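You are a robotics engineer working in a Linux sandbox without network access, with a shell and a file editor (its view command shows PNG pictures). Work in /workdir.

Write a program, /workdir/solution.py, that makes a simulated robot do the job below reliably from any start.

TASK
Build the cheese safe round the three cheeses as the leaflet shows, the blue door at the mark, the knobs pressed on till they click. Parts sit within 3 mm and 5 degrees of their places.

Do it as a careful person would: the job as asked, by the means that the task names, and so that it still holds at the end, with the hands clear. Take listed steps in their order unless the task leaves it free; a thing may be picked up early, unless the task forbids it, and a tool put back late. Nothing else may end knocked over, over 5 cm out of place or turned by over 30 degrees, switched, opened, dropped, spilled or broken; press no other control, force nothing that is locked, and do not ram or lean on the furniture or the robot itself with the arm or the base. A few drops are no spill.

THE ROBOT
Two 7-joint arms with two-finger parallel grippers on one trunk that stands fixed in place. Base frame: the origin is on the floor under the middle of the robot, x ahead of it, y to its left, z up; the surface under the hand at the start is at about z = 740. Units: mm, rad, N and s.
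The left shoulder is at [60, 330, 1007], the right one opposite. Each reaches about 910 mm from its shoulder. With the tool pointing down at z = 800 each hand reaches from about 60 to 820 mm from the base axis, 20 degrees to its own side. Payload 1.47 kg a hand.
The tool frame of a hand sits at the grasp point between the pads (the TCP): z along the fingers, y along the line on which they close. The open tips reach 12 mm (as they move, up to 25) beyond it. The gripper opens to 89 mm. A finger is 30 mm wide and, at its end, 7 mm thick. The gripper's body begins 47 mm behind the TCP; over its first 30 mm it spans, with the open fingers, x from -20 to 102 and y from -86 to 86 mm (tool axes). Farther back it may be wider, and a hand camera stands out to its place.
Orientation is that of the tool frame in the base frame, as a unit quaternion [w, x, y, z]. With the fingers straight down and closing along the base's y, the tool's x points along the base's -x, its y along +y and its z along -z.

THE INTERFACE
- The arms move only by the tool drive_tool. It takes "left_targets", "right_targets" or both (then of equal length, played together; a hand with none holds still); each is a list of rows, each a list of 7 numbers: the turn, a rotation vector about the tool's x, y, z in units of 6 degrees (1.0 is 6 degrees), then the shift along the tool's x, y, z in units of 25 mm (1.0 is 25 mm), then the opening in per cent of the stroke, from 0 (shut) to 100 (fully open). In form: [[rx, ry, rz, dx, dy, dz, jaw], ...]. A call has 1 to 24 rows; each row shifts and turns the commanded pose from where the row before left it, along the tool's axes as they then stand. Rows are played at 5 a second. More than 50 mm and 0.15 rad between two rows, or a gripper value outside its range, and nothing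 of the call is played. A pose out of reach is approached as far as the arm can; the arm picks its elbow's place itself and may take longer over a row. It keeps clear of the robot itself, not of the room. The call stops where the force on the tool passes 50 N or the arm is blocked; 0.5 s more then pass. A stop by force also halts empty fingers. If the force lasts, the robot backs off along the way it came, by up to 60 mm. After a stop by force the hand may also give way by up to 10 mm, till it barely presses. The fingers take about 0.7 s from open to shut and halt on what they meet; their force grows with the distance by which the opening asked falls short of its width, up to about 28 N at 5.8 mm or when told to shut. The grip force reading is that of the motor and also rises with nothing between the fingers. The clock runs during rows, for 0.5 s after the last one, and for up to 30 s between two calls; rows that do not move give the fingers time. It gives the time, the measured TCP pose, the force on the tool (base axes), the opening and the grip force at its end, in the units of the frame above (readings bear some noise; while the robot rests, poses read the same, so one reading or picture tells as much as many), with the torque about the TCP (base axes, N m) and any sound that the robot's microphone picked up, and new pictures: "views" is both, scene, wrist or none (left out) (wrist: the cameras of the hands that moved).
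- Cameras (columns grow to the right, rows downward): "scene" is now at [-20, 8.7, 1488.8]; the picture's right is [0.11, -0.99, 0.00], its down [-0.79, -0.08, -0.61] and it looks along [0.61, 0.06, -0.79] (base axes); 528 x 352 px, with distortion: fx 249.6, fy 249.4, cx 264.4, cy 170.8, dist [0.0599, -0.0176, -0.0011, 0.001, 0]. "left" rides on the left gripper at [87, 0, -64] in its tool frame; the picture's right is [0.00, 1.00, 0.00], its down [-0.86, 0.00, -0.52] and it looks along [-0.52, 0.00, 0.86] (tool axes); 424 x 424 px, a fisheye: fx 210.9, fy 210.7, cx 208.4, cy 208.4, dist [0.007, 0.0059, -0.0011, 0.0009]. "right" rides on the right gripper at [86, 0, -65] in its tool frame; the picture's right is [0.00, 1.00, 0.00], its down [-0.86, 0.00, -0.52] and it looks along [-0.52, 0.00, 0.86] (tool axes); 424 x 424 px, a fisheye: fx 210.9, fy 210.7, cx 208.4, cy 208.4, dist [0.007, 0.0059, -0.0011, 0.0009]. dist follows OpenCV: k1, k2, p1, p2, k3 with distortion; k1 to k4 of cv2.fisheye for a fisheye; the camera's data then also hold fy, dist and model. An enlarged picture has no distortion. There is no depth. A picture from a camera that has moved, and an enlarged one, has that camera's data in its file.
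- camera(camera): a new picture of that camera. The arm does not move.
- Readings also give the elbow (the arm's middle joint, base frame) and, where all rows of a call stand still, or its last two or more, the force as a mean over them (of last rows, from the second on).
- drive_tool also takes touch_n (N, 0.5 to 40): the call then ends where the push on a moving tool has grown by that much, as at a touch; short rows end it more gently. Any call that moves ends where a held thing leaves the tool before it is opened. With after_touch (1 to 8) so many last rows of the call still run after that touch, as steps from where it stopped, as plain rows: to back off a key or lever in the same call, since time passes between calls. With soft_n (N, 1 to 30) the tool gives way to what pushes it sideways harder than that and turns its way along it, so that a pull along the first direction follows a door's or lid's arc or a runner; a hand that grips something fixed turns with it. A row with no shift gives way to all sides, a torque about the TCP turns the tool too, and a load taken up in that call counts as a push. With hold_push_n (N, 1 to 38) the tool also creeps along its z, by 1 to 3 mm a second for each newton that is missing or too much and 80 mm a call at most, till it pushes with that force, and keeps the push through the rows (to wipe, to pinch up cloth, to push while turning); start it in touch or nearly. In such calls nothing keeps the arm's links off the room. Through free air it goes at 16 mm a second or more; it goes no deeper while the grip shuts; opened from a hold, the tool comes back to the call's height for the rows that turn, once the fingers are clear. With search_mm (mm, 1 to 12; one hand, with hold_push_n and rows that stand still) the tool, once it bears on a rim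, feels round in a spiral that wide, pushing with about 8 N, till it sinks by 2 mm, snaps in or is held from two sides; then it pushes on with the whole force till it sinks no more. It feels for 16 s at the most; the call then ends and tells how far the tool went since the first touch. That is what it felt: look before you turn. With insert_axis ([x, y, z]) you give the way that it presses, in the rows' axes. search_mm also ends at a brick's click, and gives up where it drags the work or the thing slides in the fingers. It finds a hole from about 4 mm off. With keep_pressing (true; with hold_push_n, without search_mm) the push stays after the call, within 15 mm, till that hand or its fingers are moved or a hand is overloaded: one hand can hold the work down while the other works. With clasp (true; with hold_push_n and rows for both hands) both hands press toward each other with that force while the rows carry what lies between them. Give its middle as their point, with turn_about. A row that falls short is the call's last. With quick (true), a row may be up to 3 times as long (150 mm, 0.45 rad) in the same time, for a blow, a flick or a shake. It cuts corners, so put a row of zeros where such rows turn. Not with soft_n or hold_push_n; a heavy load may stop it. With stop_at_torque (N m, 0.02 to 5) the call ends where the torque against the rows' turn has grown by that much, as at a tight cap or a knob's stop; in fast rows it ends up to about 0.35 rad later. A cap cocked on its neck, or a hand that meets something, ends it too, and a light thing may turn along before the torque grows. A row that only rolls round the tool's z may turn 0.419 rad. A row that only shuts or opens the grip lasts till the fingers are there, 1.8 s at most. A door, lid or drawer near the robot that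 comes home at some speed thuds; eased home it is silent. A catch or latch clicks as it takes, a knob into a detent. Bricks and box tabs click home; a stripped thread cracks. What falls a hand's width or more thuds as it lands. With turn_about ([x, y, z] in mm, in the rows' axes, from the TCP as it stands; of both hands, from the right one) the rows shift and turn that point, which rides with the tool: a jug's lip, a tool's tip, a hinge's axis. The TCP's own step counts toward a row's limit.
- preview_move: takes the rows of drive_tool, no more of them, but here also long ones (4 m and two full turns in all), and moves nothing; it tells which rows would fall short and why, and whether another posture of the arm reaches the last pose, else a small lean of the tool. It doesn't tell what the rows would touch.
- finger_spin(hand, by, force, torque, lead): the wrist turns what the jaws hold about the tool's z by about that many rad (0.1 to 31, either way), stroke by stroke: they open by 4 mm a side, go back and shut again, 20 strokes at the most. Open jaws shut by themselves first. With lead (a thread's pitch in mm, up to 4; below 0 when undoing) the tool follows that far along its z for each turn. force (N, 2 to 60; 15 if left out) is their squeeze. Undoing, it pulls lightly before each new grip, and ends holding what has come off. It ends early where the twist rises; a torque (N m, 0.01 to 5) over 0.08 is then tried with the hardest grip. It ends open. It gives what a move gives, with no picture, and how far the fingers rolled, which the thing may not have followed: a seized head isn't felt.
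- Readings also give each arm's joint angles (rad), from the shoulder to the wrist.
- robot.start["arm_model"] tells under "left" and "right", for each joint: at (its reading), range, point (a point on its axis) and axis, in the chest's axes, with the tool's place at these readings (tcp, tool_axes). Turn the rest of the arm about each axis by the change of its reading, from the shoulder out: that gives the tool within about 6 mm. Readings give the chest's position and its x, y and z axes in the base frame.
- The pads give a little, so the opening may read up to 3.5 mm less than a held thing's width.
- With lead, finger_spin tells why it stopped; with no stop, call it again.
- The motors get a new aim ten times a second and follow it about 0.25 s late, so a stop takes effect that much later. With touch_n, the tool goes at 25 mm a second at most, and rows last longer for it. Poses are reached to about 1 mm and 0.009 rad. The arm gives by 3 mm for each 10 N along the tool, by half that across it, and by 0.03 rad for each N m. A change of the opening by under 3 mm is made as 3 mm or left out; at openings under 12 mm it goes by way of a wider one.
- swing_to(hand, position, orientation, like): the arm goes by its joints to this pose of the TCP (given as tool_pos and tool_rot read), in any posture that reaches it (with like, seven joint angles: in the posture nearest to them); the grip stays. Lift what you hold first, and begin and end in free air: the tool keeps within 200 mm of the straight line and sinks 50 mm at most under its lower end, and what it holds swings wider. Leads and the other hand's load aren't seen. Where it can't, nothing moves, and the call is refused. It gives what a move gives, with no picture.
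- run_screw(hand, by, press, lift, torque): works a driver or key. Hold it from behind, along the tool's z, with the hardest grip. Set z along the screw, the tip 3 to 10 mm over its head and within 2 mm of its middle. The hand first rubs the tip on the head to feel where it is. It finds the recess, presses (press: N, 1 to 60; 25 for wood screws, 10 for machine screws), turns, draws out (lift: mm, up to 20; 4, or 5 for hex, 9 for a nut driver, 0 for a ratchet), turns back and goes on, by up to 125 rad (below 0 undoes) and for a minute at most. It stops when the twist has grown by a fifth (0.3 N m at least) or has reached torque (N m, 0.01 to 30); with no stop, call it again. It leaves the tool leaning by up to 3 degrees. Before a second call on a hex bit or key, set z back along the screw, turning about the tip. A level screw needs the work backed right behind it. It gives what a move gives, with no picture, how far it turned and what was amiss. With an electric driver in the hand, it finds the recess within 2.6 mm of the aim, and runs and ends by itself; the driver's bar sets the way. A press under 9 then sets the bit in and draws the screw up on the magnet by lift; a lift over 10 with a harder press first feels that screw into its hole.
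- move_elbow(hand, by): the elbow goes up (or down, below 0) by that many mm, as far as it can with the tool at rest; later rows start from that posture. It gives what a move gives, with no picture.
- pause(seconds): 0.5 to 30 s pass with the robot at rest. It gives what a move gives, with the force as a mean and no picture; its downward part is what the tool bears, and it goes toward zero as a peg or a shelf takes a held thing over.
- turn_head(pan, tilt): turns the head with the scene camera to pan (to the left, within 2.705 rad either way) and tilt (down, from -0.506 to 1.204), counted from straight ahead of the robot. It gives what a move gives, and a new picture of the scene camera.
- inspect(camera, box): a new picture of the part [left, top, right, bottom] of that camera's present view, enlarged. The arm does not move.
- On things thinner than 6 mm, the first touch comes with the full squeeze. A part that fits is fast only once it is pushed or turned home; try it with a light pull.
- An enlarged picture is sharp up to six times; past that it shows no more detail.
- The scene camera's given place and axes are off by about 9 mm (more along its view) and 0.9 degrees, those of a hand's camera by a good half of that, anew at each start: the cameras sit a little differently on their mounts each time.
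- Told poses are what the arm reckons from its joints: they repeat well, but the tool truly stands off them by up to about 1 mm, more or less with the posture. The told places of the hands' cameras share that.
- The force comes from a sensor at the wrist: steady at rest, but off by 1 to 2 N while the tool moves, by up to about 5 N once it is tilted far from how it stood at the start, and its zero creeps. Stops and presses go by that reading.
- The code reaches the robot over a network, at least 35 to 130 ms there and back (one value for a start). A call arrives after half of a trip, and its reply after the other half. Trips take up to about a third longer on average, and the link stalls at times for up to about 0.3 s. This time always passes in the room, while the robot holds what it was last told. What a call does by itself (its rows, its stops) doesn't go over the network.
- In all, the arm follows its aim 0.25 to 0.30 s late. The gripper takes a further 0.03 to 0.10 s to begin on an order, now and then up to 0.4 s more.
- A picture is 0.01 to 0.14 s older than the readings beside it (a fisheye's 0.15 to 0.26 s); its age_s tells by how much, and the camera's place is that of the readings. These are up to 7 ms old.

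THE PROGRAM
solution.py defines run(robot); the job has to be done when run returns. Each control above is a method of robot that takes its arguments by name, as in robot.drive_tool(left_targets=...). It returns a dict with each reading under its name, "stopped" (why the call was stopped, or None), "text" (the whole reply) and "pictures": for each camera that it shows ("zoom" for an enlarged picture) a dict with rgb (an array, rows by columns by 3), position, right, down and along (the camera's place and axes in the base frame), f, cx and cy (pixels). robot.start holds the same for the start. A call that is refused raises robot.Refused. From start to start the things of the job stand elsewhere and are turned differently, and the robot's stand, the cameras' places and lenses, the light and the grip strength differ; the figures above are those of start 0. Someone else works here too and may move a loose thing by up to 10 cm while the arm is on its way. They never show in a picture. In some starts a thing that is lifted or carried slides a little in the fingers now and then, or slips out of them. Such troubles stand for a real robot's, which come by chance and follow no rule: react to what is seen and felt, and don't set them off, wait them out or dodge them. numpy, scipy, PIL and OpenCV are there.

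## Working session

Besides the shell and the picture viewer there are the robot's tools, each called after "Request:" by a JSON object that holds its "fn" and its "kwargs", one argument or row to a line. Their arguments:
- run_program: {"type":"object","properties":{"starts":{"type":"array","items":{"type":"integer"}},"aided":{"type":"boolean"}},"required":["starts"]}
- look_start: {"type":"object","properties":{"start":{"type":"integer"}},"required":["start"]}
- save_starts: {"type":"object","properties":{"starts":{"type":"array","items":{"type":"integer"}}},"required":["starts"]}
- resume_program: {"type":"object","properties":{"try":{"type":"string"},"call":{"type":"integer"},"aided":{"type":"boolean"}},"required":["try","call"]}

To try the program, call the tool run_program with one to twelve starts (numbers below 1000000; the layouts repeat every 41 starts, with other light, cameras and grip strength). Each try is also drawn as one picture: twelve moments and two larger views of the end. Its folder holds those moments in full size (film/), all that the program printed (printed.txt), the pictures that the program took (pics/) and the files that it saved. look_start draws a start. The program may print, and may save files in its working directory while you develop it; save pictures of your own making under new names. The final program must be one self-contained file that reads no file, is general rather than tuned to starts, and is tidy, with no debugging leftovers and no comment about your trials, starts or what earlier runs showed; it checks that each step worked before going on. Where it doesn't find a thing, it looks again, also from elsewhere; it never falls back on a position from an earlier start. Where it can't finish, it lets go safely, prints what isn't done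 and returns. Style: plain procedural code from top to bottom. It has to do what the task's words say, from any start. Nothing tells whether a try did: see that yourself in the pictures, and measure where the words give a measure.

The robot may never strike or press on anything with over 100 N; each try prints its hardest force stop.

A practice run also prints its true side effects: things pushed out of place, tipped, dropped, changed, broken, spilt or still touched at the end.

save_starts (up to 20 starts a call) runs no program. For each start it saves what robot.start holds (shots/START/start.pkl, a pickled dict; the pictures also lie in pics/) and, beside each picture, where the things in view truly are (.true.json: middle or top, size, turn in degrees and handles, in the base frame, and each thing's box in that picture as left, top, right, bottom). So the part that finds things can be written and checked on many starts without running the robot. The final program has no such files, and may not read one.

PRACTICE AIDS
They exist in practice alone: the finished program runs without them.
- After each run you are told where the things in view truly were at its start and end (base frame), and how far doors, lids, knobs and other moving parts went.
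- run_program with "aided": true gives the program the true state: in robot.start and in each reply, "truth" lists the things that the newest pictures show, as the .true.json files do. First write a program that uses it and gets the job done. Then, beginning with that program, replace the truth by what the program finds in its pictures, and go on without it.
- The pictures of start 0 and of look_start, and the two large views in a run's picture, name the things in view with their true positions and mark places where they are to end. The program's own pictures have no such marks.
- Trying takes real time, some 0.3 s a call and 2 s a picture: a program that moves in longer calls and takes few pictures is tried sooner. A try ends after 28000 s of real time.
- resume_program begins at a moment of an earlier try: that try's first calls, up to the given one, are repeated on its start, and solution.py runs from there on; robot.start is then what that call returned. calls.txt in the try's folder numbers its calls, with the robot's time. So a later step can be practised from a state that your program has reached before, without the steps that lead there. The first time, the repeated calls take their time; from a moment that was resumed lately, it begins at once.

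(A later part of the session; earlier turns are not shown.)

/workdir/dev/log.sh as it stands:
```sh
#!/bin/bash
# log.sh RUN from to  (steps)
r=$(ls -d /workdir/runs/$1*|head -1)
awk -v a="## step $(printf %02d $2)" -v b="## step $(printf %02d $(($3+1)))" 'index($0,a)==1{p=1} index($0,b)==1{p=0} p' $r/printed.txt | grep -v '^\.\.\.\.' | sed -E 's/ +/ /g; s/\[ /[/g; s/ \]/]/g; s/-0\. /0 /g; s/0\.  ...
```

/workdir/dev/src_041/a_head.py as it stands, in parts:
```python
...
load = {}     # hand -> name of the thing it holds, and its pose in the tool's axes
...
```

```bash
cd /workdir && for r in runs/033* runs/040* runs/041*; do echo -n "$(basename $r): "; grep '^== [0-9]' $r/printed.txt | sed -E 's/.*== ([0-9]+):.*q \[ *([^ ]+) +([^ ]+) +([^] ]+).*/\1 \4/' | awk '{v=$2<0?-$2:$2; if(v>0.9) printf "%s:%s ",$1,$2}'; echo; done
```

```text
033_start12: 01:1.01 
033_start13: 01:0.97 
033_start14: 01:1.17 
033_start15: 01:1.06 02:0.94 04:2.15 
033_start16: 01:1.36 02:1.02 05:2.24 19:1.1 20:1.08 
033_start17: 01:1.13 05:2.11 
033_start18: 01:1.21 
033_start19: 01:1.25 
040_start41: 01:0.97 02:1.08 05:0.94 22:1.09 
040_start43: 01:1.01 
040_start45: 01:0.98 
040_start46: 01:1.29 
040_start48: 01:0.99 02:1.09 05:0.92 
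040_start50: 01:0.95 
040_start51: 01:1.3 02:1.28 04:2.38 
040_start56: 01:1.06 02:0.96 03:2.28 
040_start58: 01:1.06 02:1.21 03:1.03 05:1.87 
040_start60: 01:1.24 
041_start42: 01:1.19 
041_start43: 01:1.06 
041_start44: 01:1.23 
041_start46: 01:1.29 02:1.31 06:2.16 
041_start48: 01:1.03 02:1.11 05:0.91 
041_start50: 01:0.95 
041_start51: 01:1.27 03:2.17 
041_start52: 01:0.94 
041_start53: 01:1. 
041_start56: 01:1.06 22:0.98 
```

```bash
cd /workdir; cat dev/t33.py; cat dev/x_inj.py dev/inject.py
```

```text
import re,glob,numpy as np,collections
S=collections.defaultdict(list)
for r in sorted(glob.glob('/workdir/runs/04[01]_*')):
    groups=collections.OrderedDict(); step=''
    for l in open(r+'/printed.txt'):
        if l.startswith('## step'): step=l[8:].strip()
        m=re.match(r"\s+\[(\d+)\] fit#(\d+) (base|roof|post rack|panel rack) d\[([^\]]+)\] share ([\d.]+) at \[([^\]]+)\]",l)
        if m: groups.setdefault((m[1],m[3],step),[]).append((int(m[2]),float(m[5]),np.array([float(x) for x in m[6].split()])[:2],np.array([float(x) for x in m[4].split()])))
    for (c,n,step),g in groups.items():
        if step.startswith('01') or len(g)%2==0 or len(g)>19: continue
        c_=[g[0]]+g[2::2]; best=max(c_,key=lambda x:x[1]-0.003*np.linalg.norm(x[2]-g[0][2])); d=np.linalg.norm(best[2]-g[0][2])
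        S[n].append(g[0][1])
        if d>1.5 or g[0][1]<0.7: print(r[-11:],c,step,n,'fit',g[0][0],'stay',g[0][1],'best',best[1],'d',d.round(1))
for n,v in S.items(): print(n,len(v),np.percentile(v,[0,2,10,25,50]))
K=lambda w,d,h:('knob',w,d,h); R=lambda w,d,h=0:('roof',w,d,h); C=lambda w,d,h=0:('cheese',w,d,h)
PLANS={1:[R('travel',8),K('travel',400,150),K('travel',30,150)],
 2:[C('travel',10),R('travel',30),K('settle',9,0),K('travel',400,190)],
 3:[R('travel',55),K('travel',8,150),K('travel',60,150)],
 5:[C('travel',50),R('travel',90),K('travel',400,100),K('lower',9,0)],
 10:[R('travel',130),K('travel',45,150),K('travel',400,190)],
 16:[R('travel',190,150),K('travel',400,190),K('travel',20,150)],
 18:[C('travel',200),R('settle',8),K('travel',400,190),K('travel',8,150)],
 19:[K('travel',70,150),K('settle',9,0),K('travel',400,190)]}

# ---- drop injection (dev only)
PLAN=[]
def layout():
    L=pickle.load(open('/workdir/dev/layouts.pkl','rb')); b=[t for t in link['robot'].start['truth'] if 'base' in t['name']][0]
    return min(L,key=lambda s:np.linalg.norm(L[s][0]['base'][:2,3]-b['centre'][:2])+abs(wrap(yaw_of(L[s][0]['base'])-b['yaw'])))
def truths(kind):
    r=_call2("turn_head",pan=0.0,tilt=0.85)
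    return [(np.round(t['centre']).astype(int).tolist(),t['tilt']) for t in r.get('truth',[]) if kind in t['name'] and (kind!='cheese' or 'round' in t['name'])]
_call2=call
def call(command,**a):
    hand=link['at work']; key=hand+'_targets'
    if command=='drive_tool' and PLAN and hand in load and key in a and kind_of(load[hand][0])==PLAN[0][0]:
        kind,where,dist,height=PLAN[0]; names=[f.name for f in traceback.extract_stack()]
        if where in names and any(n.startswith('put_') for n in names):
            p=tool(hand); goal=link['bound for'][0]; rows=a[key]
            for i,r in enumerate(rows):
                p=p@twist(np.r_[np.array(r[3:6])*25,np.array(r[:3])*6]); q=p@load[hand][1]
                if apart(q,goal)<dist and q[2,3]>TABLE+height:
                    PLAN.pop(0); wide=(opening(hand)+9)/STROKE*100
                    a=dict(a); a.pop('touch_n',None); (i>15 and _call2(command,**{key:rows[:i]})); a[key]=rows[:i]*(i<=15)+[r[:6]+[wide]]+[[0]*6+[wide]]*2+[[0]*6+[r[6]]]*4
                    print('@@ inject',kind,where,dist,height,'at',q[:3,3].round(),'goal',goal[:3,3].round(),'base',things['base'][:2,3].round())
                    DBG['dropped']=kind; break
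    return _call2(command,**a)
_la=look_again
def look_again():
    k=DBG.pop('dropped',None)
    if k: clear_hand(); print('@@ truth',k,truths(k))
    _la(); print('@@ found',[(n,things[n][:3,3].round().tolist()) for n in sorted(fallen) if n in things])
_wake=wake
def wake(robot):
    _wake(robot); PLAN[:]=PLANS.get(layout(),[]); print('@@ layout',layout(),PLAN)
```

```bash
cd /workdir && for x in "033_start15 4" "033_start16 5" "033_start17 5" "040_start56 3" "041_start46 6" "040_start58 5" "040_start51 3" "040_start51 4" "041_start51 4" "041_start51 5"; do set -- $x; echo "--- $x"; W=150 dev/log.sh $1 $2 $2 | grep -E "hand#|fit#.* base|lower|==" | head -3;  W=150 dev/log.sh $1 $2 $2 | grep -E "lower|==" | head -8; done
```

```text
--- 033_start15 4
 [158] hand#67 cheese 1 slid [-0.19 -0.88 0.13 -0.04 0 0.1] merit 0.60 
 [160] fit#68 base d[-0.34 0.12 -0.1 -0.02 0.01 -0.06] share 0.89 at [529.76 49.9 739.9] -78.2
 [160] fit#69 base d[-0.34 0.1 -0.07 -0.02 0.01 -0.05] share 0.92 at [529.75 49.9 739.93] -78.2
 [162] lower t=270.6 ['right', 4.0] -> 0.07 pos [507. 7.4 801.6] F [-0.3 -0.2 0.6] w 49.3 g 27.1 
== 04: call 164 t=273.0 real 389 q [-1.68 -0.69 2.15]
--- 033_start16 5
 [112] hand#47 cheese 1 slid [-0.21 -0.41 -0.08 0.05 0 -0.09] merit 0.71 
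 [114] fit#48 base d[0.07 -0.46 0.19 0 0.02 0.04] share 0.94 at [500.55 94.23 740.19] 96.5
 [114] fit#49 base d[0.07 -0.46 0.19 0 0.01 0.04] share 0.94 at [500.55 94.23 740.19] 96.5
 [116] lower t=196.4 ['right', 4.0] -> 0.1 pos [468.6 90.5 802.1] F [0.2 0 0.1] w 48.9 g 28.3 
== 05: call 118 t=198.6 real 282 q [-1.63 -0.71 2.24]
--- 033_start17 5
 [151] hand#53 cheese 1 slid [-0.13 -0.69 2.57 -1.29 0 0.17] merit 0.74 
 [153] fit#54 base d[-0.31 -0.61 0.46 0 0.01 0.02] share 0.93 at [511.88 20.81 740.46] -170.8
 [153] fit#55 base d[-0.31 -0.61 0.46 0 0.01 0.02] share 0.93 at [511.88 20.81 740.46] -170.8
 [155] lower t=249.1 ['right', 4.0] -> 0.15 pos [470.4 45.2 804.3] F [0.6 -0.1 -0.5] w 48.8 g 28.1 
== 05: call 157 t=251.7 real 349 q [-1.54 -0.68 2.11]
--- 040_start56 3
 [116] hand#104 cheese 3 slid [-0.81 -0.45 0.61 0.57 0 0.05] merit 0.82 truth-belief [1.81 -0.47 0.4]
 [118] fit#105 base d[-0.2 -0.43 -0.52 -0.01 -0.01 -0.] share 0.93 at [528.32 40.3 739.48] -78.2
 [118] fit#106 base d[-0.2 -0.44 -0.52 -0.01 -0.01 -0.] share 0.93 at [528.32 40.3 739.48] -78.2
 [121] lower t=216.7 ['right', 4.0] -> -0.8 pos [559.7 46.7 797.9] F [0.3 0 0.4] w 49.2 g 24.3 
== 03: call 123 t=219.0 real 363 q [-1.89 -0.85 2.28]
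--- 041_start46 6
 [219] fit#167 base d[-0.1 0.07 0.08 -0.01 -0.02 0.06] share 0.98 at [481.79 -29.59 740.08] -179.5
 [219] fit#168 base d[-0.1 0.07 0.08 -0.01 -0.02 0.06] share 0.98 at [481.79 -29.59 740.08] -179.5
 [219] fit#169 base d[0 0 0.07 -0.01 -0.02 -0.] share 0.98 at [481.79 -29.59 740.07] -179.5
 [249] lower t=409.1 ['right', 8.0] -> -1.31 pos [563.4 -108.3 886.2] F [0.2 0 5.4] w 24.0 g 26.3 
== 06: call 253 t=413.0 real 668 q [-1.92 -0.45 2.16]
--- 040_start58 5
 [135] hand#80 cheese 1 slid [-1.31 -0.71 0.57 0.14 0 0.26] merit 0.89 truth-belief [0.55 -1.3 0.97]
 [137] fit#81 base d[-0.06 0.04 -0.7 0 -0.03 0.01] share 0.99 at [480.5 -29.31 739.3] -179.6
 [137] fit#82 base d[-0.06 0.05 -0.7 0 -0.03 0.01] share 0.99 at [480.5 -29.31 739.3] -179.6
 [139] lower t=226.0 ['right', 4.0] -> -0.37 pos [445.2 1.4 798.1] F [0.2 0 0.7] w 48.7 g 27.2 
== 05: call 141 t=228.2 real 378 q [-1.32 -0.73 1.87]
--- 040_start51 3
 [73] hand#80 cheese 2 slid [-0.93 1.12 -0.94 0.03 0 -0.15] merit 0.69 truth-belief [0.35 0.21 0.06]
 [75] fit#81 base d[-0.01 -0.17 -0.22 -0.05 0.04 0.04] share 1.00 at [512.17 93. 739.78] 87.9
 [75] fit#82 base d[-0.01 -0.17 -0.22 -0.05 0.04 0.04] share 1.00 at [512.18 93. 739.78] 87.9
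 [77] lower t=131.4 ['right', 4.0] -> 0.44 pos [543.8 55.9 797.5] F [0.4 0.1 0.3] w 48.8 g 22.6 
== 03: call 79 t=133.8 real 216 q [0.07 0.81 0.83]
--- 040_start51 4
 [89] hand#85 cheese 1 slid [-1.67 0.89 -0.54 0.08 0 -0.08] merit 0.85 truth-belief [0.77 -0.38 -3.44]
 [91] fit#86 base d[1.54 0.61 0.26 -0.01 -0.01 0.23] share 0.63 at [511.62 94.57 740.26] 88.1
 [91] fit#87 base d[1.56 0.61 0.28 -0.01 -0.01 0.22] share 0.63 at [511.62 94.59 740.28] 88.1
 [93] lower t=156.7 ['right', 4.0] -> 3.15 pos [545.1 132.1 800.9] F [0 0 0.1] w 49.2 g 23.4 
== 04: call 95 t=159.2 real 253 q [-1.96 -0.97 2.38]
--- 041_start51 4
 [110] hand#118 cheese 2 slid [-0.79 0.55 -0.84 0.31 0 -0.19] merit 0.87 truth-belief [1.03 0.75 -0.74]
 [112] fit#119 base d[-0.21 -0.19 0.59 -0.06 0.03 0.04] share 1.00 at [511.89 93.45 740.59] 87.9
 [112] fit#120 base d[-0.21 -0.19 0.59 -0.06 0.03 0.04] share 1.00 at [511.89 93.46 740.59] 87.9
 [115] lower t=204.7 ['right', 4.0] -> 0.26 pos [545.5 129.6 798.2] F [0.2 0.2 0.1] w 49.2 g 22.5 
== 04: call 117 t=206.9 real 347 q [0.58 0.85 0.29]
--- 041_start51 5
 [127] hand#123 cheese 3 slid [-0.69 0.45 -0.75 -0.47 0 -0.43] merit 0.87 truth-belief [0.48 0.67 -0.66]
 [129] fit#124 base d[-0.06 -0.24 0.6 -0.06 0.03 0.01] share 1.00 at [512.13 93.38 740.6] 87.9
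 [129] fit#125 base d[-0.06 -0.23 0.6 -0.06 0.03 0.01] share 1.00 at [512.13 93.38 740.6] 87.9
 [131] lower t=229.9 ['right', 4.0] -> 0.46 pos [480.3 96.1 798.] F [0.3 0.4 -0.1] w 48.8 g 22.4 
== 05: call 133 t=232.2 real 378 q [0.47 0.59 0.39]
```

```bash
cd /workdir && python dev/t33.py
```

```text
040_start41 189 06 install post base fit 150 stay 0.43 best 1.0 d 12.1
040_start41 192 06 install post base fit 159 stay 0.45 best 1.0 d 4.9
040_start41 195 06 install post base fit 168 stay 0.47 best 1.0 d 2.3
040_start41 198 06 install post base fit 177 stay 0.6 best 1.0 d 4.5
040_start45 95 02 place_base base fit 123 stay 0.44 best 1.0 d 8.6
040_start45 98 02 place_base base fit 132 stay 0.43 best 1.0 d 10.7
040_start45 101 02 place_base base fit 141 stay 0.38 best 1.0 d 8.2
040_start45 104 02 place_base base fit 150 stay 0.44 best 1.0 d 11.8
040_start45 287 10 install panel panel rack fit 272 stay 0.65 best 0.95 d 2.2
040_start46 191 06 install post base fit 99 stay 0.36 best 1.0 d 14.8
040_start46 194 06 install post base fit 108 stay 0.37 best 1.0 d 11.7
040_start46 200 06 install post base fit 126 stay 0.48 best 1.0 d 6.5
040_start46 416 13 install_roof base fit 244 stay 0.85 best 1.0 d 1.6
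040_start46 511 13 install_roof base fit 365 stay 0.84 best 0.96 d 2.2
040_start48 160 06 install post base fit 102 stay 0.32 best 0.99 d 11.4
040_start48 163 06 install post base fit 111 stay 0.38 best 1.0 d 13.6
040_start48 166 06 install post base fit 120 stay 0.32 best 1.0 d 10.7
040_start48 169 06 install post base fit 129 stay 0.4 best 1.0 d 14.3
040_start50 99 02 place_base base fit 116 stay 0.05 best 1.0 d 5.7
040_start51 91 04 install cheese base fit 86 stay 0.63 best 0.63 d 0.0
040_start51 121 06 install post base fit 110 stay 0.36 best 1.0 d 13.4
040_start51 124 06 install post base fit 119 stay 0.56 best 1.0 d 2.3
040_start51 127 06 install post base fit 128 stay 0.26 best 1.0 d 10.9
040_start51 130 06 install post base fit 137 stay 0.37 best 1.0 d 11.9
040_start56 168 06 install post base fit 134 stay 0.41 best 1.0 d 10.2
040_start56 171 06 install post base fit 143 stay 0.4 best 1.0 d 13.8
040_start56 174 06 install post base fit 152 stay 0.42 best 1.0 d 11.6
040_start56 177 06 install post base fit 161 stay 0.4 best 1.0 d 14.7
040_start56 547 16 install knob roof fit 568 stay 0.7 best 0.76 d 4.3
040_start56 597 18 install knob roof fit 594 stay 0.56 best 0.97 d 4.8
040_start58 147 06 install post base fit 84 stay 0.37 best 1.0 d 14.5
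040_start58 150 06 install post base fit 93 stay 0.39 best 1.0 d 13.6
040_start58 153 06 install post base fit 102 stay 0.39 best 1.0 d 13.4
040_start58 156 06 install post base fit 111 stay 0.4 best 1.0 d 8.7
040_start60 136 06 install post base fit 98 stay 0.31 best 1.0 d 18.0
040_start60 139 06 install post base fit 107 stay 0.31 best 1.0 d 16.7
040_start60 142 06 install post base fit 116 stay 0.26 best 1.0 d 15.8
040_start60 145 06 install post base fit 125 stay 0.34 best 1.0 d 19.3
040_start60 449 14 install knob roof fit 350 stay 0.89 best 0.94 d 2.3
041_start42 163 07 install post base fit 113 stay 0.38 best 0.94 d 13.2
041_start42 166 07 install post base fit 122 stay 0.45 best 0.92 d 13.1
041_start42 169 07 install post base fit 131 stay 0.37 best 0.92 d 14.8
041_start42 172 07 install post base fit 140 stay 0.37 best 0.96 d 9.9
041_start43 227 06 install post base fit 167 stay 0.27 best 1.0 d 20.8
041_start43 230 06 install post base fit 176 stay 0.29 best 1.0 d 14.5
041_start43 233 06 install post base fit 185 stay 0.3 best 1.0 d 20.2
041_start43 236 06 install post base fit 194 stay 0.29 best 1.0 d 7.3
041_start43 512 13 install_roof roof fit 340 stay 0.46 best 1.0 d 9.2
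041_start44 129 06 install post base fit 96 stay 0.36 best 1.0 d 13.3
041_start44 132 06 install post base fit 105 stay 0.59 best 1.0 d 4.9
041_start44 135 06 install post base fit 114 stay 0.59 best 1.0 d 1.7
041_start44 138 06 install post base fit 123 stay 0.3 best 1.0 d 20.2
041_start46 73 02 place_base base fit 61 stay 0.04 best 0.14 d 5.9
041_start46 259 07 install post base fit 249 stay 0.39 best 0.99 d 13.4
041_start46 262 07 install post base fit 258 stay 0.34 best 1.0 d 16.8
041_start46 265 07 install post base fit 267 stay 0.38 best 0.99 d 16.3
041_start46 268 07 install post base fit 276 stay 0.3 best 1.0 d 12.9
041_start48 149 06 install post base fit 98 stay 0.3 best 0.99 d 10.9
041_start48 152 06 install post base fit 107 stay 0.38 best 1.0 d 13.6
041_start48 155 06 install post base fit 116 stay 0.32 best 1.0 d 10.8
041_start48 158 06 install post base fit 125 stay 0.41 best 1.0 d 14.2
041_start48 811 12 install panel panel rack fit 320 stay 0.7 best 0.97 d 4.6
041_start48 815 12 install panel panel rack fit 323 stay 0.67 best 0.93 d 5.3
041_start48 991 22 install door roof fit 458 stay 0.92 best 0.99 d 10.1
041_start48 1051 22 install door roof fit 470 stay 0.47 best 0.99 d 8.3
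041_start48 1146 22 install door roof fit 480 stay 0.48 best 1.0 d 17.3
041_start48 1161 22 install door roof fit 508 stay 0.53 best 0.96 d 5.6
041_start48 1226 22 install door roof fit 534 stay 0.49 best 0.94 d 5.1
041_start48 1317 22 install door roof fit 589 stay 0.89 best 1.0 d 12.4
041_start48 1375 22 install door roof fit 605 stay 0.55 best 0.98 d 9.3
041_start48 1466 22 install door roof fit 631 stay 0.42 best 1.0 d 22.0
041_start48 1481 22 install door roof fit 663 stay 0.49 best 0.94 d 6.4
041_start48 1521 22 install door roof fit 683 stay 0.73 best 0.88 d 7.8
041_start48 1617 22 install door roof fit 738 stay 0.92 best 1.0 d 9.1
041_start50 85 02 place_base base fit 112 stay 0.05 best 1.0 d 8.4
041_start50 121 02 place_base base fit 176 stay 0.3 best 1.0 d 13.9
041_start50 124 02 place_base base fit 185 stay 0.27 best 1.0 d 8.2
041_start50 127 02 place_base base fit 194 stay 0.31 best 1.0 d 7.1
041_start50 130 02 place_base base fit 203 stay 0.42 best 1.0 d 12.4
041_start51 68 03 install cheese base fit 94 stay 0.55 best 0.57 d 0.4
041_start51 139 06 install post base fit 127 stay 0.4 best 1.0 d 12.3
041_start51 142 06 install post base fit 136 stay 0.51 best 1.0 d 2.8
041_start51 145 06 install post base fit 145 stay 0.26 best 1.0 d 11.2
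041_start51 148 06 install post base fit 154 stay 0.33 best 1.0 d 11.4
041_start53 75 02 place_base base fit 93 stay 0.37 best 1.0 d 15.6
041_start53 78 02 place_base base fit 102 stay 0.4 best 1.0 d 13.8
041_start53 81 02 place_base base fit 111 stay 0.28 best 1.0 d 17.4
041_start53 84 02 place_base base fit 120 stay 0.32 best 1.0 d 10.6
041_start56 194 06 install post base fit 241 stay 0.59 best 1.0 d 4.6
041_start56 197 06 install post base fit 250 stay 0.4 best 1.0 d 13.3
041_start56 200 06 install post base fit 259 stay 0.4 best 1.0 d 11.9
041_start56 203 06 install post base fit 268 stay 0.45 best 1.0 d 12.9
base 401 [0.04 0.28 0.39 0.97 1.  ]
post rack 192 [0.84   0.9064 0.95   0.97   0.99  ]
panel rack 159 [0.65   0.7348 0.89   0.94   0.98  ]
roof 166 [0.42  0.483 0.765 0.91  0.96 ]
```

```bash
cd /workdir && ls -t dev/*.py | head -8; for r in runs/042_start52 runs/043_start52; do echo "--- $r"; grep -v '^\.\.\.\.' $r/printed.txt | cut -c1-330 | head -40; done; cat dev/x.py | tail -40
```

```text
dev/t33.py
dev/t32.py
dev/x.py
dev/x_thr.py
dev/p2.py
dev/t31.py
dev/t30.py
dev/t29.py
--- runs/042_start52
{'right_tool_pos': [604.0, -495.2, 858.0], 'right_tool_rot': [0.001, 0.992, -0.129, 0.004], 'right_contact_force': [0.1, -0.2, 0.3], 'right_torque': [0.02, 0.01, 0.0], 'right_gripper_width': 18.8, 'right_gripper_force': 18.9, 'right_joint angles': [-0.422, 1.269, 0.794, 0.461, 2.391, -1.531, -2.983], 'right_elbow': [340.1, -414.
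{'left': {'at': [0.69255, -0.23003, -0.23946, 2.12005, -0.05637, 1.24529, -2.66512], 'range': [[-3.05433, 3.05433], [-2.02458, 2.05949], [-3.05433, 3.05433], [-0.05236, 3.15905], [-3.05433, 3.05433], [-1.65806, 3.10669], [-3.05433, 3.05433]], 'point': [[60.0, 330.0, 0.0], [60.0, 330.0, 0.0], [8.6, 372.6, 285.3], [54.8, 350.5, 29
time_s: 234.2
left_tool_pos: [299.9, 500.0, 1099.7]
left_tool_rot: [0.003, 0.708, 0.706, 0.0]
left_contact_force: [-0.4, -0.1, 0.4]
left_torque: [0.01, -0.04, 0.0]
left_gripper_width: 88.8
left_gripper_force: 0.0
left_joint angles: [-0.609, -0.614, -0.007, 2.208, 0.0, 1.548, 0.953]
left_elbow: [-44.1, 258.1, 1277.0]
right_tool_pos: [604.0, -495.1, 857.8]
right_tool_rot: [0.001, 0.992, -0.129, 0.004]
right_contact_force: [-0.1, 0.0, 0.2]
right_torque: [-0.01, -0.01, 0.0]
right_gripper_width: 18.8
right_gripper_force: 18.4
right_joint angles: [-0.422, 1.269, 0.794, 0.461, 2.391, -1.531, -2.985]
right_elbow: [340.1, -414.9, 1059.0]
chest position: [0.1, 0.0, 1007.0]
chest axes: [[1.0, 0.0, 0.0], [0.0, 1.0, 0.0], [0.0, 0.0, 1.0]]
head pan, tilt: [0.098, 0.852]
time_s: 235.3
left_tool_pos: [299.9, 500.0, 1099.7]
left_tool_rot: [0.003, 0.708, 0.706, 0.0]
left_contact_force: [-0.5, 0.0, 0.3]
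left_torque: [-0.01, -0.05, 0.0]
left_gripper_width: 88.8
left_gripper_force: 0.0
left_joint angles: [-0.609, -0.614, -0.007, 2.208, 0.0, 1.548, 0.953]
left_elbow: [-44.1, 258.1, 1277.0]
right_tool_pos: [602.0, -494.8, 883.3]
right_tool_rot: [0.0, 0.992, -0.128, 0.01]
right_contact_force: [0.0, -0.1, 0.5]
right_torque: [0.02, -0.01, 0.0]
right_gripper_width: 18.8
right_gripper_force: 18.7
right_joint angles: [-0.412, 1.262, 0.871, 0.4, 2.323, -1.595, -2.993]
right_elbow: [341.0, -409.0, 1064.0]
right joints allow a turn about the tool's z of: [0.0, 0.0]
--- runs/043_start52
q [-0.422, 1.269, 0.794, 0.461, 2.391, -1.531, -2.983] [ 604.  -495.2  858. ] 233.3 [340.1, -414.9, 1059.0]
  [22] drive_tool t=234.6 stopped=None ['right hand out of reach, approached as far as the arm can: row 1 (row 1: joint 6 at its end (1 is at the shoulder); short by 21.0 mm and 0.0 rad)']
!! [22] t=234.6 TROUBLE ('the right hand was stopped on its way',) in travel < run < <module> < _run_code < _run_module_as_main
the right hand was stopped on its way
q [-0.511, 1.319, 1.297, 0.55, 1.934, -1.632, -2.864] [ 603.2 -494.4  871.8] 234.6 [335.1, -427.1, 1065.9]
!! [23] t=234.6 TROUBLE ('the robot refused: it found no way there; nothing moved',) in call < call < swing < run < <module> < _run_code
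the robot refused: it found no way there; nothing moved
q [-0.511, 1.319, 1.297, 0.55, 1.934, -1.632, -2.864] [ 603.2 -494.4  871.8] 234.6 [335.1, -427.1, 1065.9]
time_s: 234.6
left_tool_pos: [299.9, 500.0, 1099.7]
left_tool_rot: [0.003, 0.708, 0.706, 0.0]
left_contact_force: [-0.4, 0.2, 0.3]
left_torque: [-0.03, -0.03, 0.0]
left_gripper_width: 88.8
left_gripper_force: 0.0
left_joint angles: [-0.609, -0.614, -0.007, 2.208, 0.0, 1.548, 0.953]
left_elbow: [-44.
def run(robot):
    restore(robot,'/workdir/runs/041_start52/state_01.pkl'); link['now']=dict(robot.start); jaw['right']=17.0
    for n in KNOBS+CHEESES: things.pop(n)
    q=lambda: print('q',link['now']['right_joint angles'],tool('right')[:3,3],link['now']['time_s'],link['now']['right_elbow'])
    q()
    try: travel('right',park_pose('right'))
    except Trouble as e: print(e)
    q()
    try: swing('right',park_pose('right'))
    except Trouble as e: print(e)
    q(); print(link['now']['text'][:300])
```

```bash
cd /workdir && grep -v '^\.\.\.\.' runs/041_start52/printed.txt | grep -v "fit#" | awk '/TROUBLE/{p=1} p' | sed -E 's/ +/ /g' | cut -c1-260 | head -50; python - <<'E'
import pickle
s=pickle.load(open('/workdir/shots/0/start.pkl','rb'))
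import json
m=s['arm_model']['right']
print(m if not isinstance(m,dict) else json.dumps(m)[:1500])
E
```

```text
!! [68] t=147.6 TROUBLE ('the knob slipped out of the fingers',) in check_load < drive < travel < hover < set_down < place_base
@@ found [('knob 3', [573.0, -159.0, 740.0])]
 site [480. -40.] from [672.29 -34.25] turn -9 strain [5.41] ['knob 3', 'knob 4']
 [77] grasp cost 3.7 right knob 3 at [ 573. -159. 740.] tilt 0
 [87] set_jaw t=181.1 ['right', 17.0] -> pos [ 564.6 -158.6 766.2] F [-0.2 -0.1 0.5] w 18.4 g 17.0 
 [91] set_jaw t=190.8 ['right', 42.0] -> pos [ 489.9 -135.6 766.1] F [-0.3 0. 0.2] w 41.6 g 0.1 
 [99] set_jaw t=205.0 ['right', 17.0] -> pos [ 490.9 -134.3 770.4] F [-0.2 -0.2 0.1] w 18.8 g 18.1 
 [103] set_jaw t=214.8 ['right', 42.0] -> pos [ 467.7 -123. 766.1] F [-0.6 0.5 0.4] w 41.6 g 0.1 
 [104] grasp cost 0.3 right knob 3 at [ 480.31 -132.22 740. ] tilt 0
 [110] set_jaw t=224.1 ['right', 17.0] -> pos [ 481.1 -132.4 767.5] F [-0.2 -0.1 0.3] w 18.8 g 18.9 
 [113] drive_tool t=231.7 stopped=None ['right hand out of reach, approached as far as the arm can: row 1 (row 1: the arm is stretched; short by 7.0 mm and 0.0 rad)']
!! [113] t=231.7 TROUBLE ('the right hand was stopped on its way',) in travel < hover < set_down < place_base < persist < persist
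 [114] drive_tool t=232.5 stopped=None ['right hand out of reach, approached as far as the arm can: row 1 (row 1: the arm is stretched; short by 12.0 mm and 0.0 rad)']
!! [114] t=232.5 TROUBLE ('the right hand was stopped on its way',) in travel < hover < set_down < clear_hand < look_again < look_again
 [115] drive_tool t=233.3 stopped=None ['right hand out of reach, approached as far as the arm can: row 1 (row 1: the arm is stretched; short by 22.0 mm and 0.017 rad)']
!! [115] t=233.3 TROUBLE ('the right hand was stopped on its way',) in travel < hover < set_down < clear_hand < look_again < look_again
 [116] drive_tool t=234.2 stopped=None ['right hand out of reach, approached as far as the arm can: row 1 (row 1: the arm is stretched; short by 21.0 mm and 0.0 rad)']
!! [116] t=234.2 TROUBLE ('the right hand was stopped on its way',) in travel < hover < set_down < clear_hand < look_again < look_again
 [117] drive_tool t=235.0 stopped=None ['right hand out of reach, approached as far as the arm can: row 1 (row 1: the arm is stretched; short by 21.0 mm and 0.0 rad)']
!! [117] t=235.0 TROUBLE ('the right hand was stopped on its way',) in travel < hover < set_down < clear_hand < look_again < look_again
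 [118] drive_tool t=235.8 stopped=None ['right hand out of reach, approached as far as the arm can: row 1 (row 1: the arm is stretched; short by 19.0 mm and 0.017 rad)']
!! [118] t=235.8 TROUBLE ('the right hand was stopped on its way',) in travel < hover < set_down < clear_hand < look_again < look_again
 [119] drive_tool t=236.7 stopped=None ['right hand out of reach, approached as far as the arm can: row 1 (row 1: the arm is stretched; short by 18.0 mm and 0.017 rad)']
!! [119] t=236.7 TROUBLE ('the right hand was stopped on its way',) in travel < hover < set_down < clear_hand < look_again < look_again
 [120] drive_tool t=237.7 stopped=None ['right hand out of reach, approached as far as the arm can: row 1 (row 1: the arm is stretched; short by 18.0 mm and 0.017 rad)']
!! [120] t=237.7 TROUBLE ('the right hand was stopped on its way',) in travel < hover < set_down < clear_hand < look_again < look_again
Stopped because the right hand was stopped on its way. Not done: cheese 1, cheese 2, cheese 3, post 1, post 2, post 3, post 4, panel 1, panel 2, panel 3, roof, knob 1, knob 2, knob 3, knob 4, door.
 [121] drive_tool t=238.5 stopped=None ['right hand out of reach, approached as far as the arm can: row 1 (row 1: the arm is stretched; short by 17.0 mm and 0.017 rad)']
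!! [121] t=238.5 TROUBLE ('the right hand was stopped on its way',) in travel < hover < set_down < clear_hand < run < run
The hand is not yet clear: the right hand was stopped on its way.
 [122] drive_tool t=239.3 stopped=None ['right hand out of reach, approached as far as the arm can: row 1 (row 1: the arm is stretched; short by 16.0 mm and 0.0 rad)']
!! [122] t=239.3 TROUBLE ('the right hand was stopped on its way',) in travel < hover < abandon < run < run < <module>
The hand is not yet clear: the right hand was stopped on its way.
base 672.3,-34.3,-171.4 | roof 650.0,-318.3,102.0 | post rack 476.6,257.1,-101.8 | post 1 495.1,345.2,-101.8 | post 2 482.8,286.5,-101.8 | post 3 470.5,227.8,-101.8 | post 4 458.2,169.0,-101.8 | panel rack 679.2,189.3,-88.9 | panel 1 616.2,188.1,-88.9 | panel 
== end 239.3 real 398 fitted 0 troubles [(68, 'the knob slipped out of the fingers'), (113, 'the right hand was stopped on its way'), (114, 'the right hand was stopped on its way'), (115, 'the right hand was stopped on its way'), (116, 'the right hand was stop
{"at": [1.41476, -0.5243, -0.80756, 2.0279, -0.37053, 1.49924, -2.43334], "range": [[-3.05433, 3.05433], [-2.02458, 2.05949], [-3.05433, 3.05433], [-0.05236, 3.15905], [-3.05433, 3.05433], [-1.65806, 3.10669], [-3.05433, 3.05433]], "point": [[60.0, -330.0, 0.0], [60.0, -330.0, 0.0], [37.2, -474.9, 253.6], [79.6, -449.8, 271.8], [361.5, -245.9, 319.3], [361.5, -245.9, 319.3], [419.2, -196.5, 222.3]], "axis": [[0.0, 0.0, 1.0], [-0.9878, 0.1554, 0.0], [-0.0778, -0.4946, 0.8657], [-0.5856, 0.7254, 0.3618], [0.7584, 0.6479, -0.0716], [-0.6495, 0.7603, 0.0006], [-0.0004, 0.0004, -1.0]], "slides": [false, false, false, false, false, false, false], "tcp": [419.2, -196.4, 72.5], "tool_axes": [[-1.0, 0.0013, 0.0004], [0.0013, 1.0, 0.0004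], [-0.0004, 0.0004, -1.0]]}
```

```bash
cd /workdir && grep -c "out of reach" runs/0[34]*/printed.txt | grep -v ":0"; grep -h -A3 "out of reach" runs/040*/printed.txt runs/041_start{42,43,44,46,48,50,51,53,56}/printed.txt runs/033*/printed.txt | grep -v "fit#" | cut -c1-260 | head -50; grep -v '^\.\.\.\.' runs/042_start52/printed.txt | cut -c1-250 | sed -n '40,120p' | grep -E "right_tool_pos|reach|joint|refus"
```

```text
runs/037_start16/printed.txt:2
runs/038_start0/printed.txt:3
runs/038_start7/printed.txt:3
runs/041_start52/printed.txt:10
runs/043_start52/printed.txt:1
right joints allow a turn about the tool's z of: [0.0, 0.0]
```

```bash
cd /workdir && grep -h -B3 -A5 "out of reach" runs/037_start16/printed.txt runs/038_start0/printed.txt  | grep -v "fit#" | sed -E 's/ +/ /g' | cut -c1-240 | head -50; sed -n '108,124p' runs/041_start52/calls.txt; cat runs/042_start52/calls.txt | tail -5; ls runs/042_start52
```

```text
@@ trouble the knob slipped out of the fingers at [ 600.3 -433.5 790.9] yaw 30 t 461.7 w 17.1
@@ 461.7 [[354, 138, 750], [359, 92, 750], [280, -13, 750]]
@@ 464.8 [[354, 138, 750], [359, 92, 750], [280, -13, 750]]
 [268] drive_tool t=469.6 stopped=None ['right hand out of reach, approached as far as the arm can: row 5 (row 5: joint 6 at its end (1 is at the shoulder); short by 22.0 mm and 0.0 rad)']
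 [269] drive_tool t=470.6 stopped=None ['right hand out of reach, approached as far as the arm can: row 1 (row 1: joint 6 at its end (1 is at the shoulder); short by 18.0 mm and 0.122 rad)']
!! [269] t=470.6 TROUBLE ('the right hand was stopped on its way',) in travel < park < clear_hand < look_again < run < <module>
@@ found [array([ 612., -348., 740.])]
 [283] set_jaw t=491.2 ['right', 17.0] -> pos [280.8 -13. 766.9] F [-0.5 -0.3 0. ] w 18.9 g 18.1 
@@ carry 13 t 496.8 w 18.9 g 27.9
 [287] drive_tool t=503.1 stopped=stopped in row 11 (right hand): the held thing left the tool; the commanded pose is now the measured one []
--
 [318] set_jaw t=484.6 ['left', 22.0] -> pos [690.6 323.8 861.6] F [-0.5 -0.3 -0.2] w 22.0 g 0.1 
 [327] set_jaw t=497.4 ['left', 0.0] -> pos [791.8 246.5 920.5] F [-0.3 0.1 0.2] w 52.0 g 27.6 
@@ carry 10 door t 498.8 w 52.0 g 28.3 held [ -0.17 -3.81 174.5 ]
 [329] drive_tool t=500.6 stopped=None ['left hand out of reach, approached as far as the arm can: row 3 (row 3: the arm is stretched; short by 10.0 mm and 0.0 rad)']
 [330] drive_tool t=502.6 stopped=None ['left hand out of reach, approached as far as the arm can: row 2 (row 2: the arm is stretched; short by 11.0 mm and 0.0 rad)']
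 [331] drive_tool t=503.8 stopped=None ['left hand out of reach, approached as far as the arm can: row 2 (row 2: the arm is stretched; short by 11.0 mm and 0.0 rad)']
 [334] hand#27 door slid [ 1.46 1. -0.42 -0.03 -2.66 0.28] merit 0.91 truth-belief [ 1.64 -0.67 -1.33]
 [335] settle t=511.0 ['left'] -> pos [791.1 248.1 951.9] F [-0.2 -0.4 -0.6] w 52.0 g 27.4 miss [ 0.14 -0.08 -0.28] rot [0.12 0.07 0.09]
 [336] lower t=512.7 ['left', 4.0] -> 22.6 pos [791.3 247.4 942.2] F [-0.4 -0.6 0.2] w 52.0 g 27.5 
 [339] hand#28 door slid [ 0.73 -0.15 -0.67 -0.02 -0.23 -0.32] merit 0.92 truth-belief [ 1.17 -0.82 -1.44]
 [340] settle t=518.2 ['left'] -> pos [791.3 247.6 951.4] F [-0.7 -0.3 -0.5] w 52.0 g 27.9 miss [-0.57 -0.07 -0.63] rot [-0.19 -0.11 -0.11]
108 220.7 s drive_tool
109 223.1 s drive_tool
110 224.1 s drive_tool
111 225.3 s drive_tool
112 230.9 s drive_tool
113 231.7 s drive_tool
114 232.5 s drive_tool
115 233.3 s drive_tool
116 234.2 s drive_tool
117 235.0 s drive_tool
118 235.8 s drive_tool
119 236.7 s drive_tool
120 237.7 s drive_tool
121 238.5 s drive_tool
122 239.3 s drive_tool
113 231.7 s drive_tool
114 232.5 s drive_tool
115 233.3 s drive_tool
116 234.2 s swing_to
117 235.3 s drive_tool
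calls.txt
film
film.png
printed.txt
solution.py
```

```bash
cd /workdir && grep -v '^\.\.\.\.' runs/041_start50/printed.txt | grep -v "fit#" | awk '/TROUBLE/{p=1} {a[NR]=$0} END{for(i=1;i<=NR;i++) if(a[i]~/TROUBLE|left the tool|@@/){for(j=i-2;j<=i+2;j++) s[j]=1} for(i=1;i<=NR;i++) if(s[i]) print a[i]}' | sed -E 's/ +/ /g' | cut -c1-230 | head -70
```

```text
@@ layout 9 []
## step 01 find_kit
 [21] adjust t=36.1 ['right', 0.0] -> True pos [662.5 -39.5 985.2] F [-0.1 0.1 -0.2] w 88.8 g 0.2 [-2.63 -2.87 4.09 0.5 -0.2 0.08] [732.36 -3.87] 41.29
 [85] grasp cost 1.1 right cheese 3 at [ 462. -102. 740.] tilt 0
 [91] set_jaw t=183.6 ['right', 0.0] -> pos [ 461.5 -100.5 769. ] F [0.6 0.1 0.4] w 48.7 g 25.0 
!! [94] t=190.8 TROUBLE ('the cheese slipped out of the fingers',) in check_load < drive < rise < stand_on_table < set_down < place_base
 [130] adjust t=267.2 ['left', 0.0] -> True pos [653.5 21.3 984.5] F [-0.2 -0.2 0.2] w 88.8 g 0.1 [ 4.37 7.12 2.22 -0.15 0.09 -0.16] [696.51 -0.21] 43.37
!! [142] t=291.8 TROUBLE ('the cheese is not seen',) in search < look_again < look_again < persist < persist < build
 [160] drive_tool t=333.7 stopped=stopped in row 7 (right hand): the held thing left the tool; the commanded pose is now the measured one ['heard: thud']
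!! [160] t=333.7 TROUBLE ('the right hand was stopped on its way',) in travel < hover < search < look_again < look_again < persist
@@ found [('cheese 3', [564.0, -141.0, 740.0])]
 site [580. 30.] from [696.51 -0.21] turn 47 strain [21.32] []
 [175] set_jaw t=365.3 ['right', 34.0] -> pos [682.8 -13.8 797.7] F [0.3 0.1 0. ] w 33.6 g 0.0 
 [505] grasp cost 1.9 right roof at [ 729.29 -335.27 740. ] tilt 0
 [511] set_jaw t=842.6 ['right', 0.0] -> pos [ 728.2 -335.1 776.9] F [0.2 0.8 0.1] w 14.1 g 26.5 
 [513] drive_tool t=846.0 stopped=stopped in row 7 (right hand): the held thing left the tool; the commanded pose is now the measured one ['heard: thud']
!! [513] t=846.0 TROUBLE ('the roof slipped out of the fingers',) in check_load < drive < travel < hover < bring < put_roof
@@ found [('roof', [723.0, -337.0, 740.0])]
 [525] grasp cost 1.9 right roof at [ 723.33 -337.34 740. ] tilt 0
 [531] set_jaw t=871.5 ['right', 0.0] -> pos [ 726.9 -339. 775.7] F [-0.3 0.6 -0.1] w 14.1 g 25.5 
 [609] grasp cost 5.1 right knob 3 at [ 564. -492. 740.] tilt 0
 [615] set_jaw t=1012.3 ['right', 17.0] -> pos [ 561.2 -491.6 768. ] F [ 0.1 0.4 -0.2] w 18.9 g 17.6 
 [617] drive_tool t=1017.8 stopped=stopped in row 18 (right hand): the held thing left the tool; the commanded pose is now the measured one []
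!! [617] t=1017.8 TROUBLE ('the knob slipped out of the fingers',) in check_load < drive < travel < keep_low < bring < put_knob
!! [652] t=1083.9 TROUBLE ('the knob is not seen',) in search < look_again < look_again < persist < persist < build
!! [689] t=1158.4 TROUBLE ('the knob is not seen',) in search < look_again < look_again < persist < persist < build
!! [726] t=1232.0 TROUBLE ('the knob is not seen',) in search < look_again < look_again < persist < persist < build
!! [763] t=1304.2 TROUBLE ('the knob is not seen',) in search < look_again < look_again < persist < persist < build
!! [800] t=1382.2 TROUBLE ('the knob is not seen',) in search < look_again < look_again < persist < persist < build
!! [837] t=1452.8 TROUBLE ('the knob is not seen',) in search < look_again < look_again < persist < persist < build
!! [874] t=1524.4 TROUBLE ('the knob is not seen',) in search < look_again < look_again < persist < persist < build
!! [911] t=1593.5 TROUBLE ('the knob is not seen',) in search < look_again < look_again < persist < persist < build
Stopped because the knob is not seen. Not done: knob 3, door.
base 579.8,29.8,90.5 | post rack 550.6,293.3,-96.6 | panel rack 716.4,301.6,-108.2 | door 776.2,282.0,-108.2 | leaflet 918.0,6.0,-86.0 | cheese 3 611.6,-6.3,-29.5 | cheese 1 610.9,66.5,0.5 | cheese 2 548.3,29.5,-14.5 | post 4 660.
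```

```bash
cd /workdir && grep -v '^\.\.\.\.' runs/041_start51/printed.txt | grep -v "fit#" | awk '{a[NR]=$0} END{for(i=1;i<=NR;i++) if(a[i]~/TROUBLE|left the tool|@@/){for(j=i-1;j<=i+1;j++) s[j]=1} for(i=1;i<=NR;i++) if(s[i]) print a[i]}' | sed -E 's/ +/ /g' | cut -c1-230 | head -50
```

```text
@@ layout 10 [('knob', 'travel', 45, 150), ('knob', 'travel', 400, 190)]
## step 01 find_kit
 [354] lower t=534.4 ['left', 12.0] -> 7.28 pos [513.8 173.1 894.2] F [ 2.9 0.7 -1.6] w 6.1 g 22.3 
!! [354] t=534.4 TROUBLE ('the panel does not go down its grooves',) in slide_home < put_panel < put_panel < install < persist < persist
 [357] head#251 panel 2 slid [ 1.81 -0.26 0.16 -0.4 -2.26 0.32] merit 0.93 truth-belief [-2.63 0.07 2.22]
 [502] set_jaw t=721.8 ['right', 17.0] -> pos [295.3 1.5 766.5] F [-0.2 -0.1 -0.6] w 18.8 g 17.1 
@@ inject knob travel 45 150 at [569. -19. 970.] goal [592. 7. 910.] base [511. 94.]
 [507] drive_tool t=737.9 stopped=None ['heard: thud']
!! [507] t=737.9 TROUBLE ('the knob slipped out of the fingers',) in check_load < drive < travel < hover < bring < put_knob
@@ truth knob [([335, 84, 750], 0), ([672, -238, 750], 0), ([558, -30, 750], 0)]
@@ found [('knob 2', [558.0, -30.0, 740.0])]
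!! [520] t=749.6 TROUBLE ('no hand can take a knob to its place',) in pick_up < install < persist < persist < build < run
@@ found [('knob 2', [558.0, -30.0, 740.0])]
!! [529] t=760.5 TROUBLE ('no hand can take a knob to its place',) in pick_up < install < persist < persist < build < run
@@ found [('knob 2', [558.0, -30.0, 740.0])]
!! [538] t=771.1 TROUBLE ('no hand can take a knob to its place',) in pick_up < install < persist < persist < build < run
@@ found [('knob 2', [558.0, -30.0, 740.0])]
!! [547] t=779.8 TROUBLE ('no hand can take a knob to its place',) in pick_up < install < persist < persist < build < run
@@ found [('knob 2', [558.0, -30.0, 740.0])]
!! [556] t=788.3 TROUBLE ('no hand can take a knob to its place',) in pick_up < install < persist < persist < build < run
@@ found [('knob 2', [558.0, -30.0, 740.0])]
!! [565] t=798.8 TROUBLE ('no hand can take a knob to its place',) in pick_up < install < persist < persist < build < run
@@ found [('knob 2', [558.0, -30.0, 740.0])]
!! [574] t=807.0 TROUBLE ('no hand can take a knob to its place',) in pick_up < install < persist < persist < build < run
@@ found [('knob 2', [558.0, -30.0, 740.0])]
!! [583] t=815.8 TROUBLE ('no hand can take a knob to its place',) in pick_up < install < persist < persist < build < run
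Stopped because no hand can take a knob to its place. Not done: knob 1, knob 2, knob 3, knob 4, door.
```

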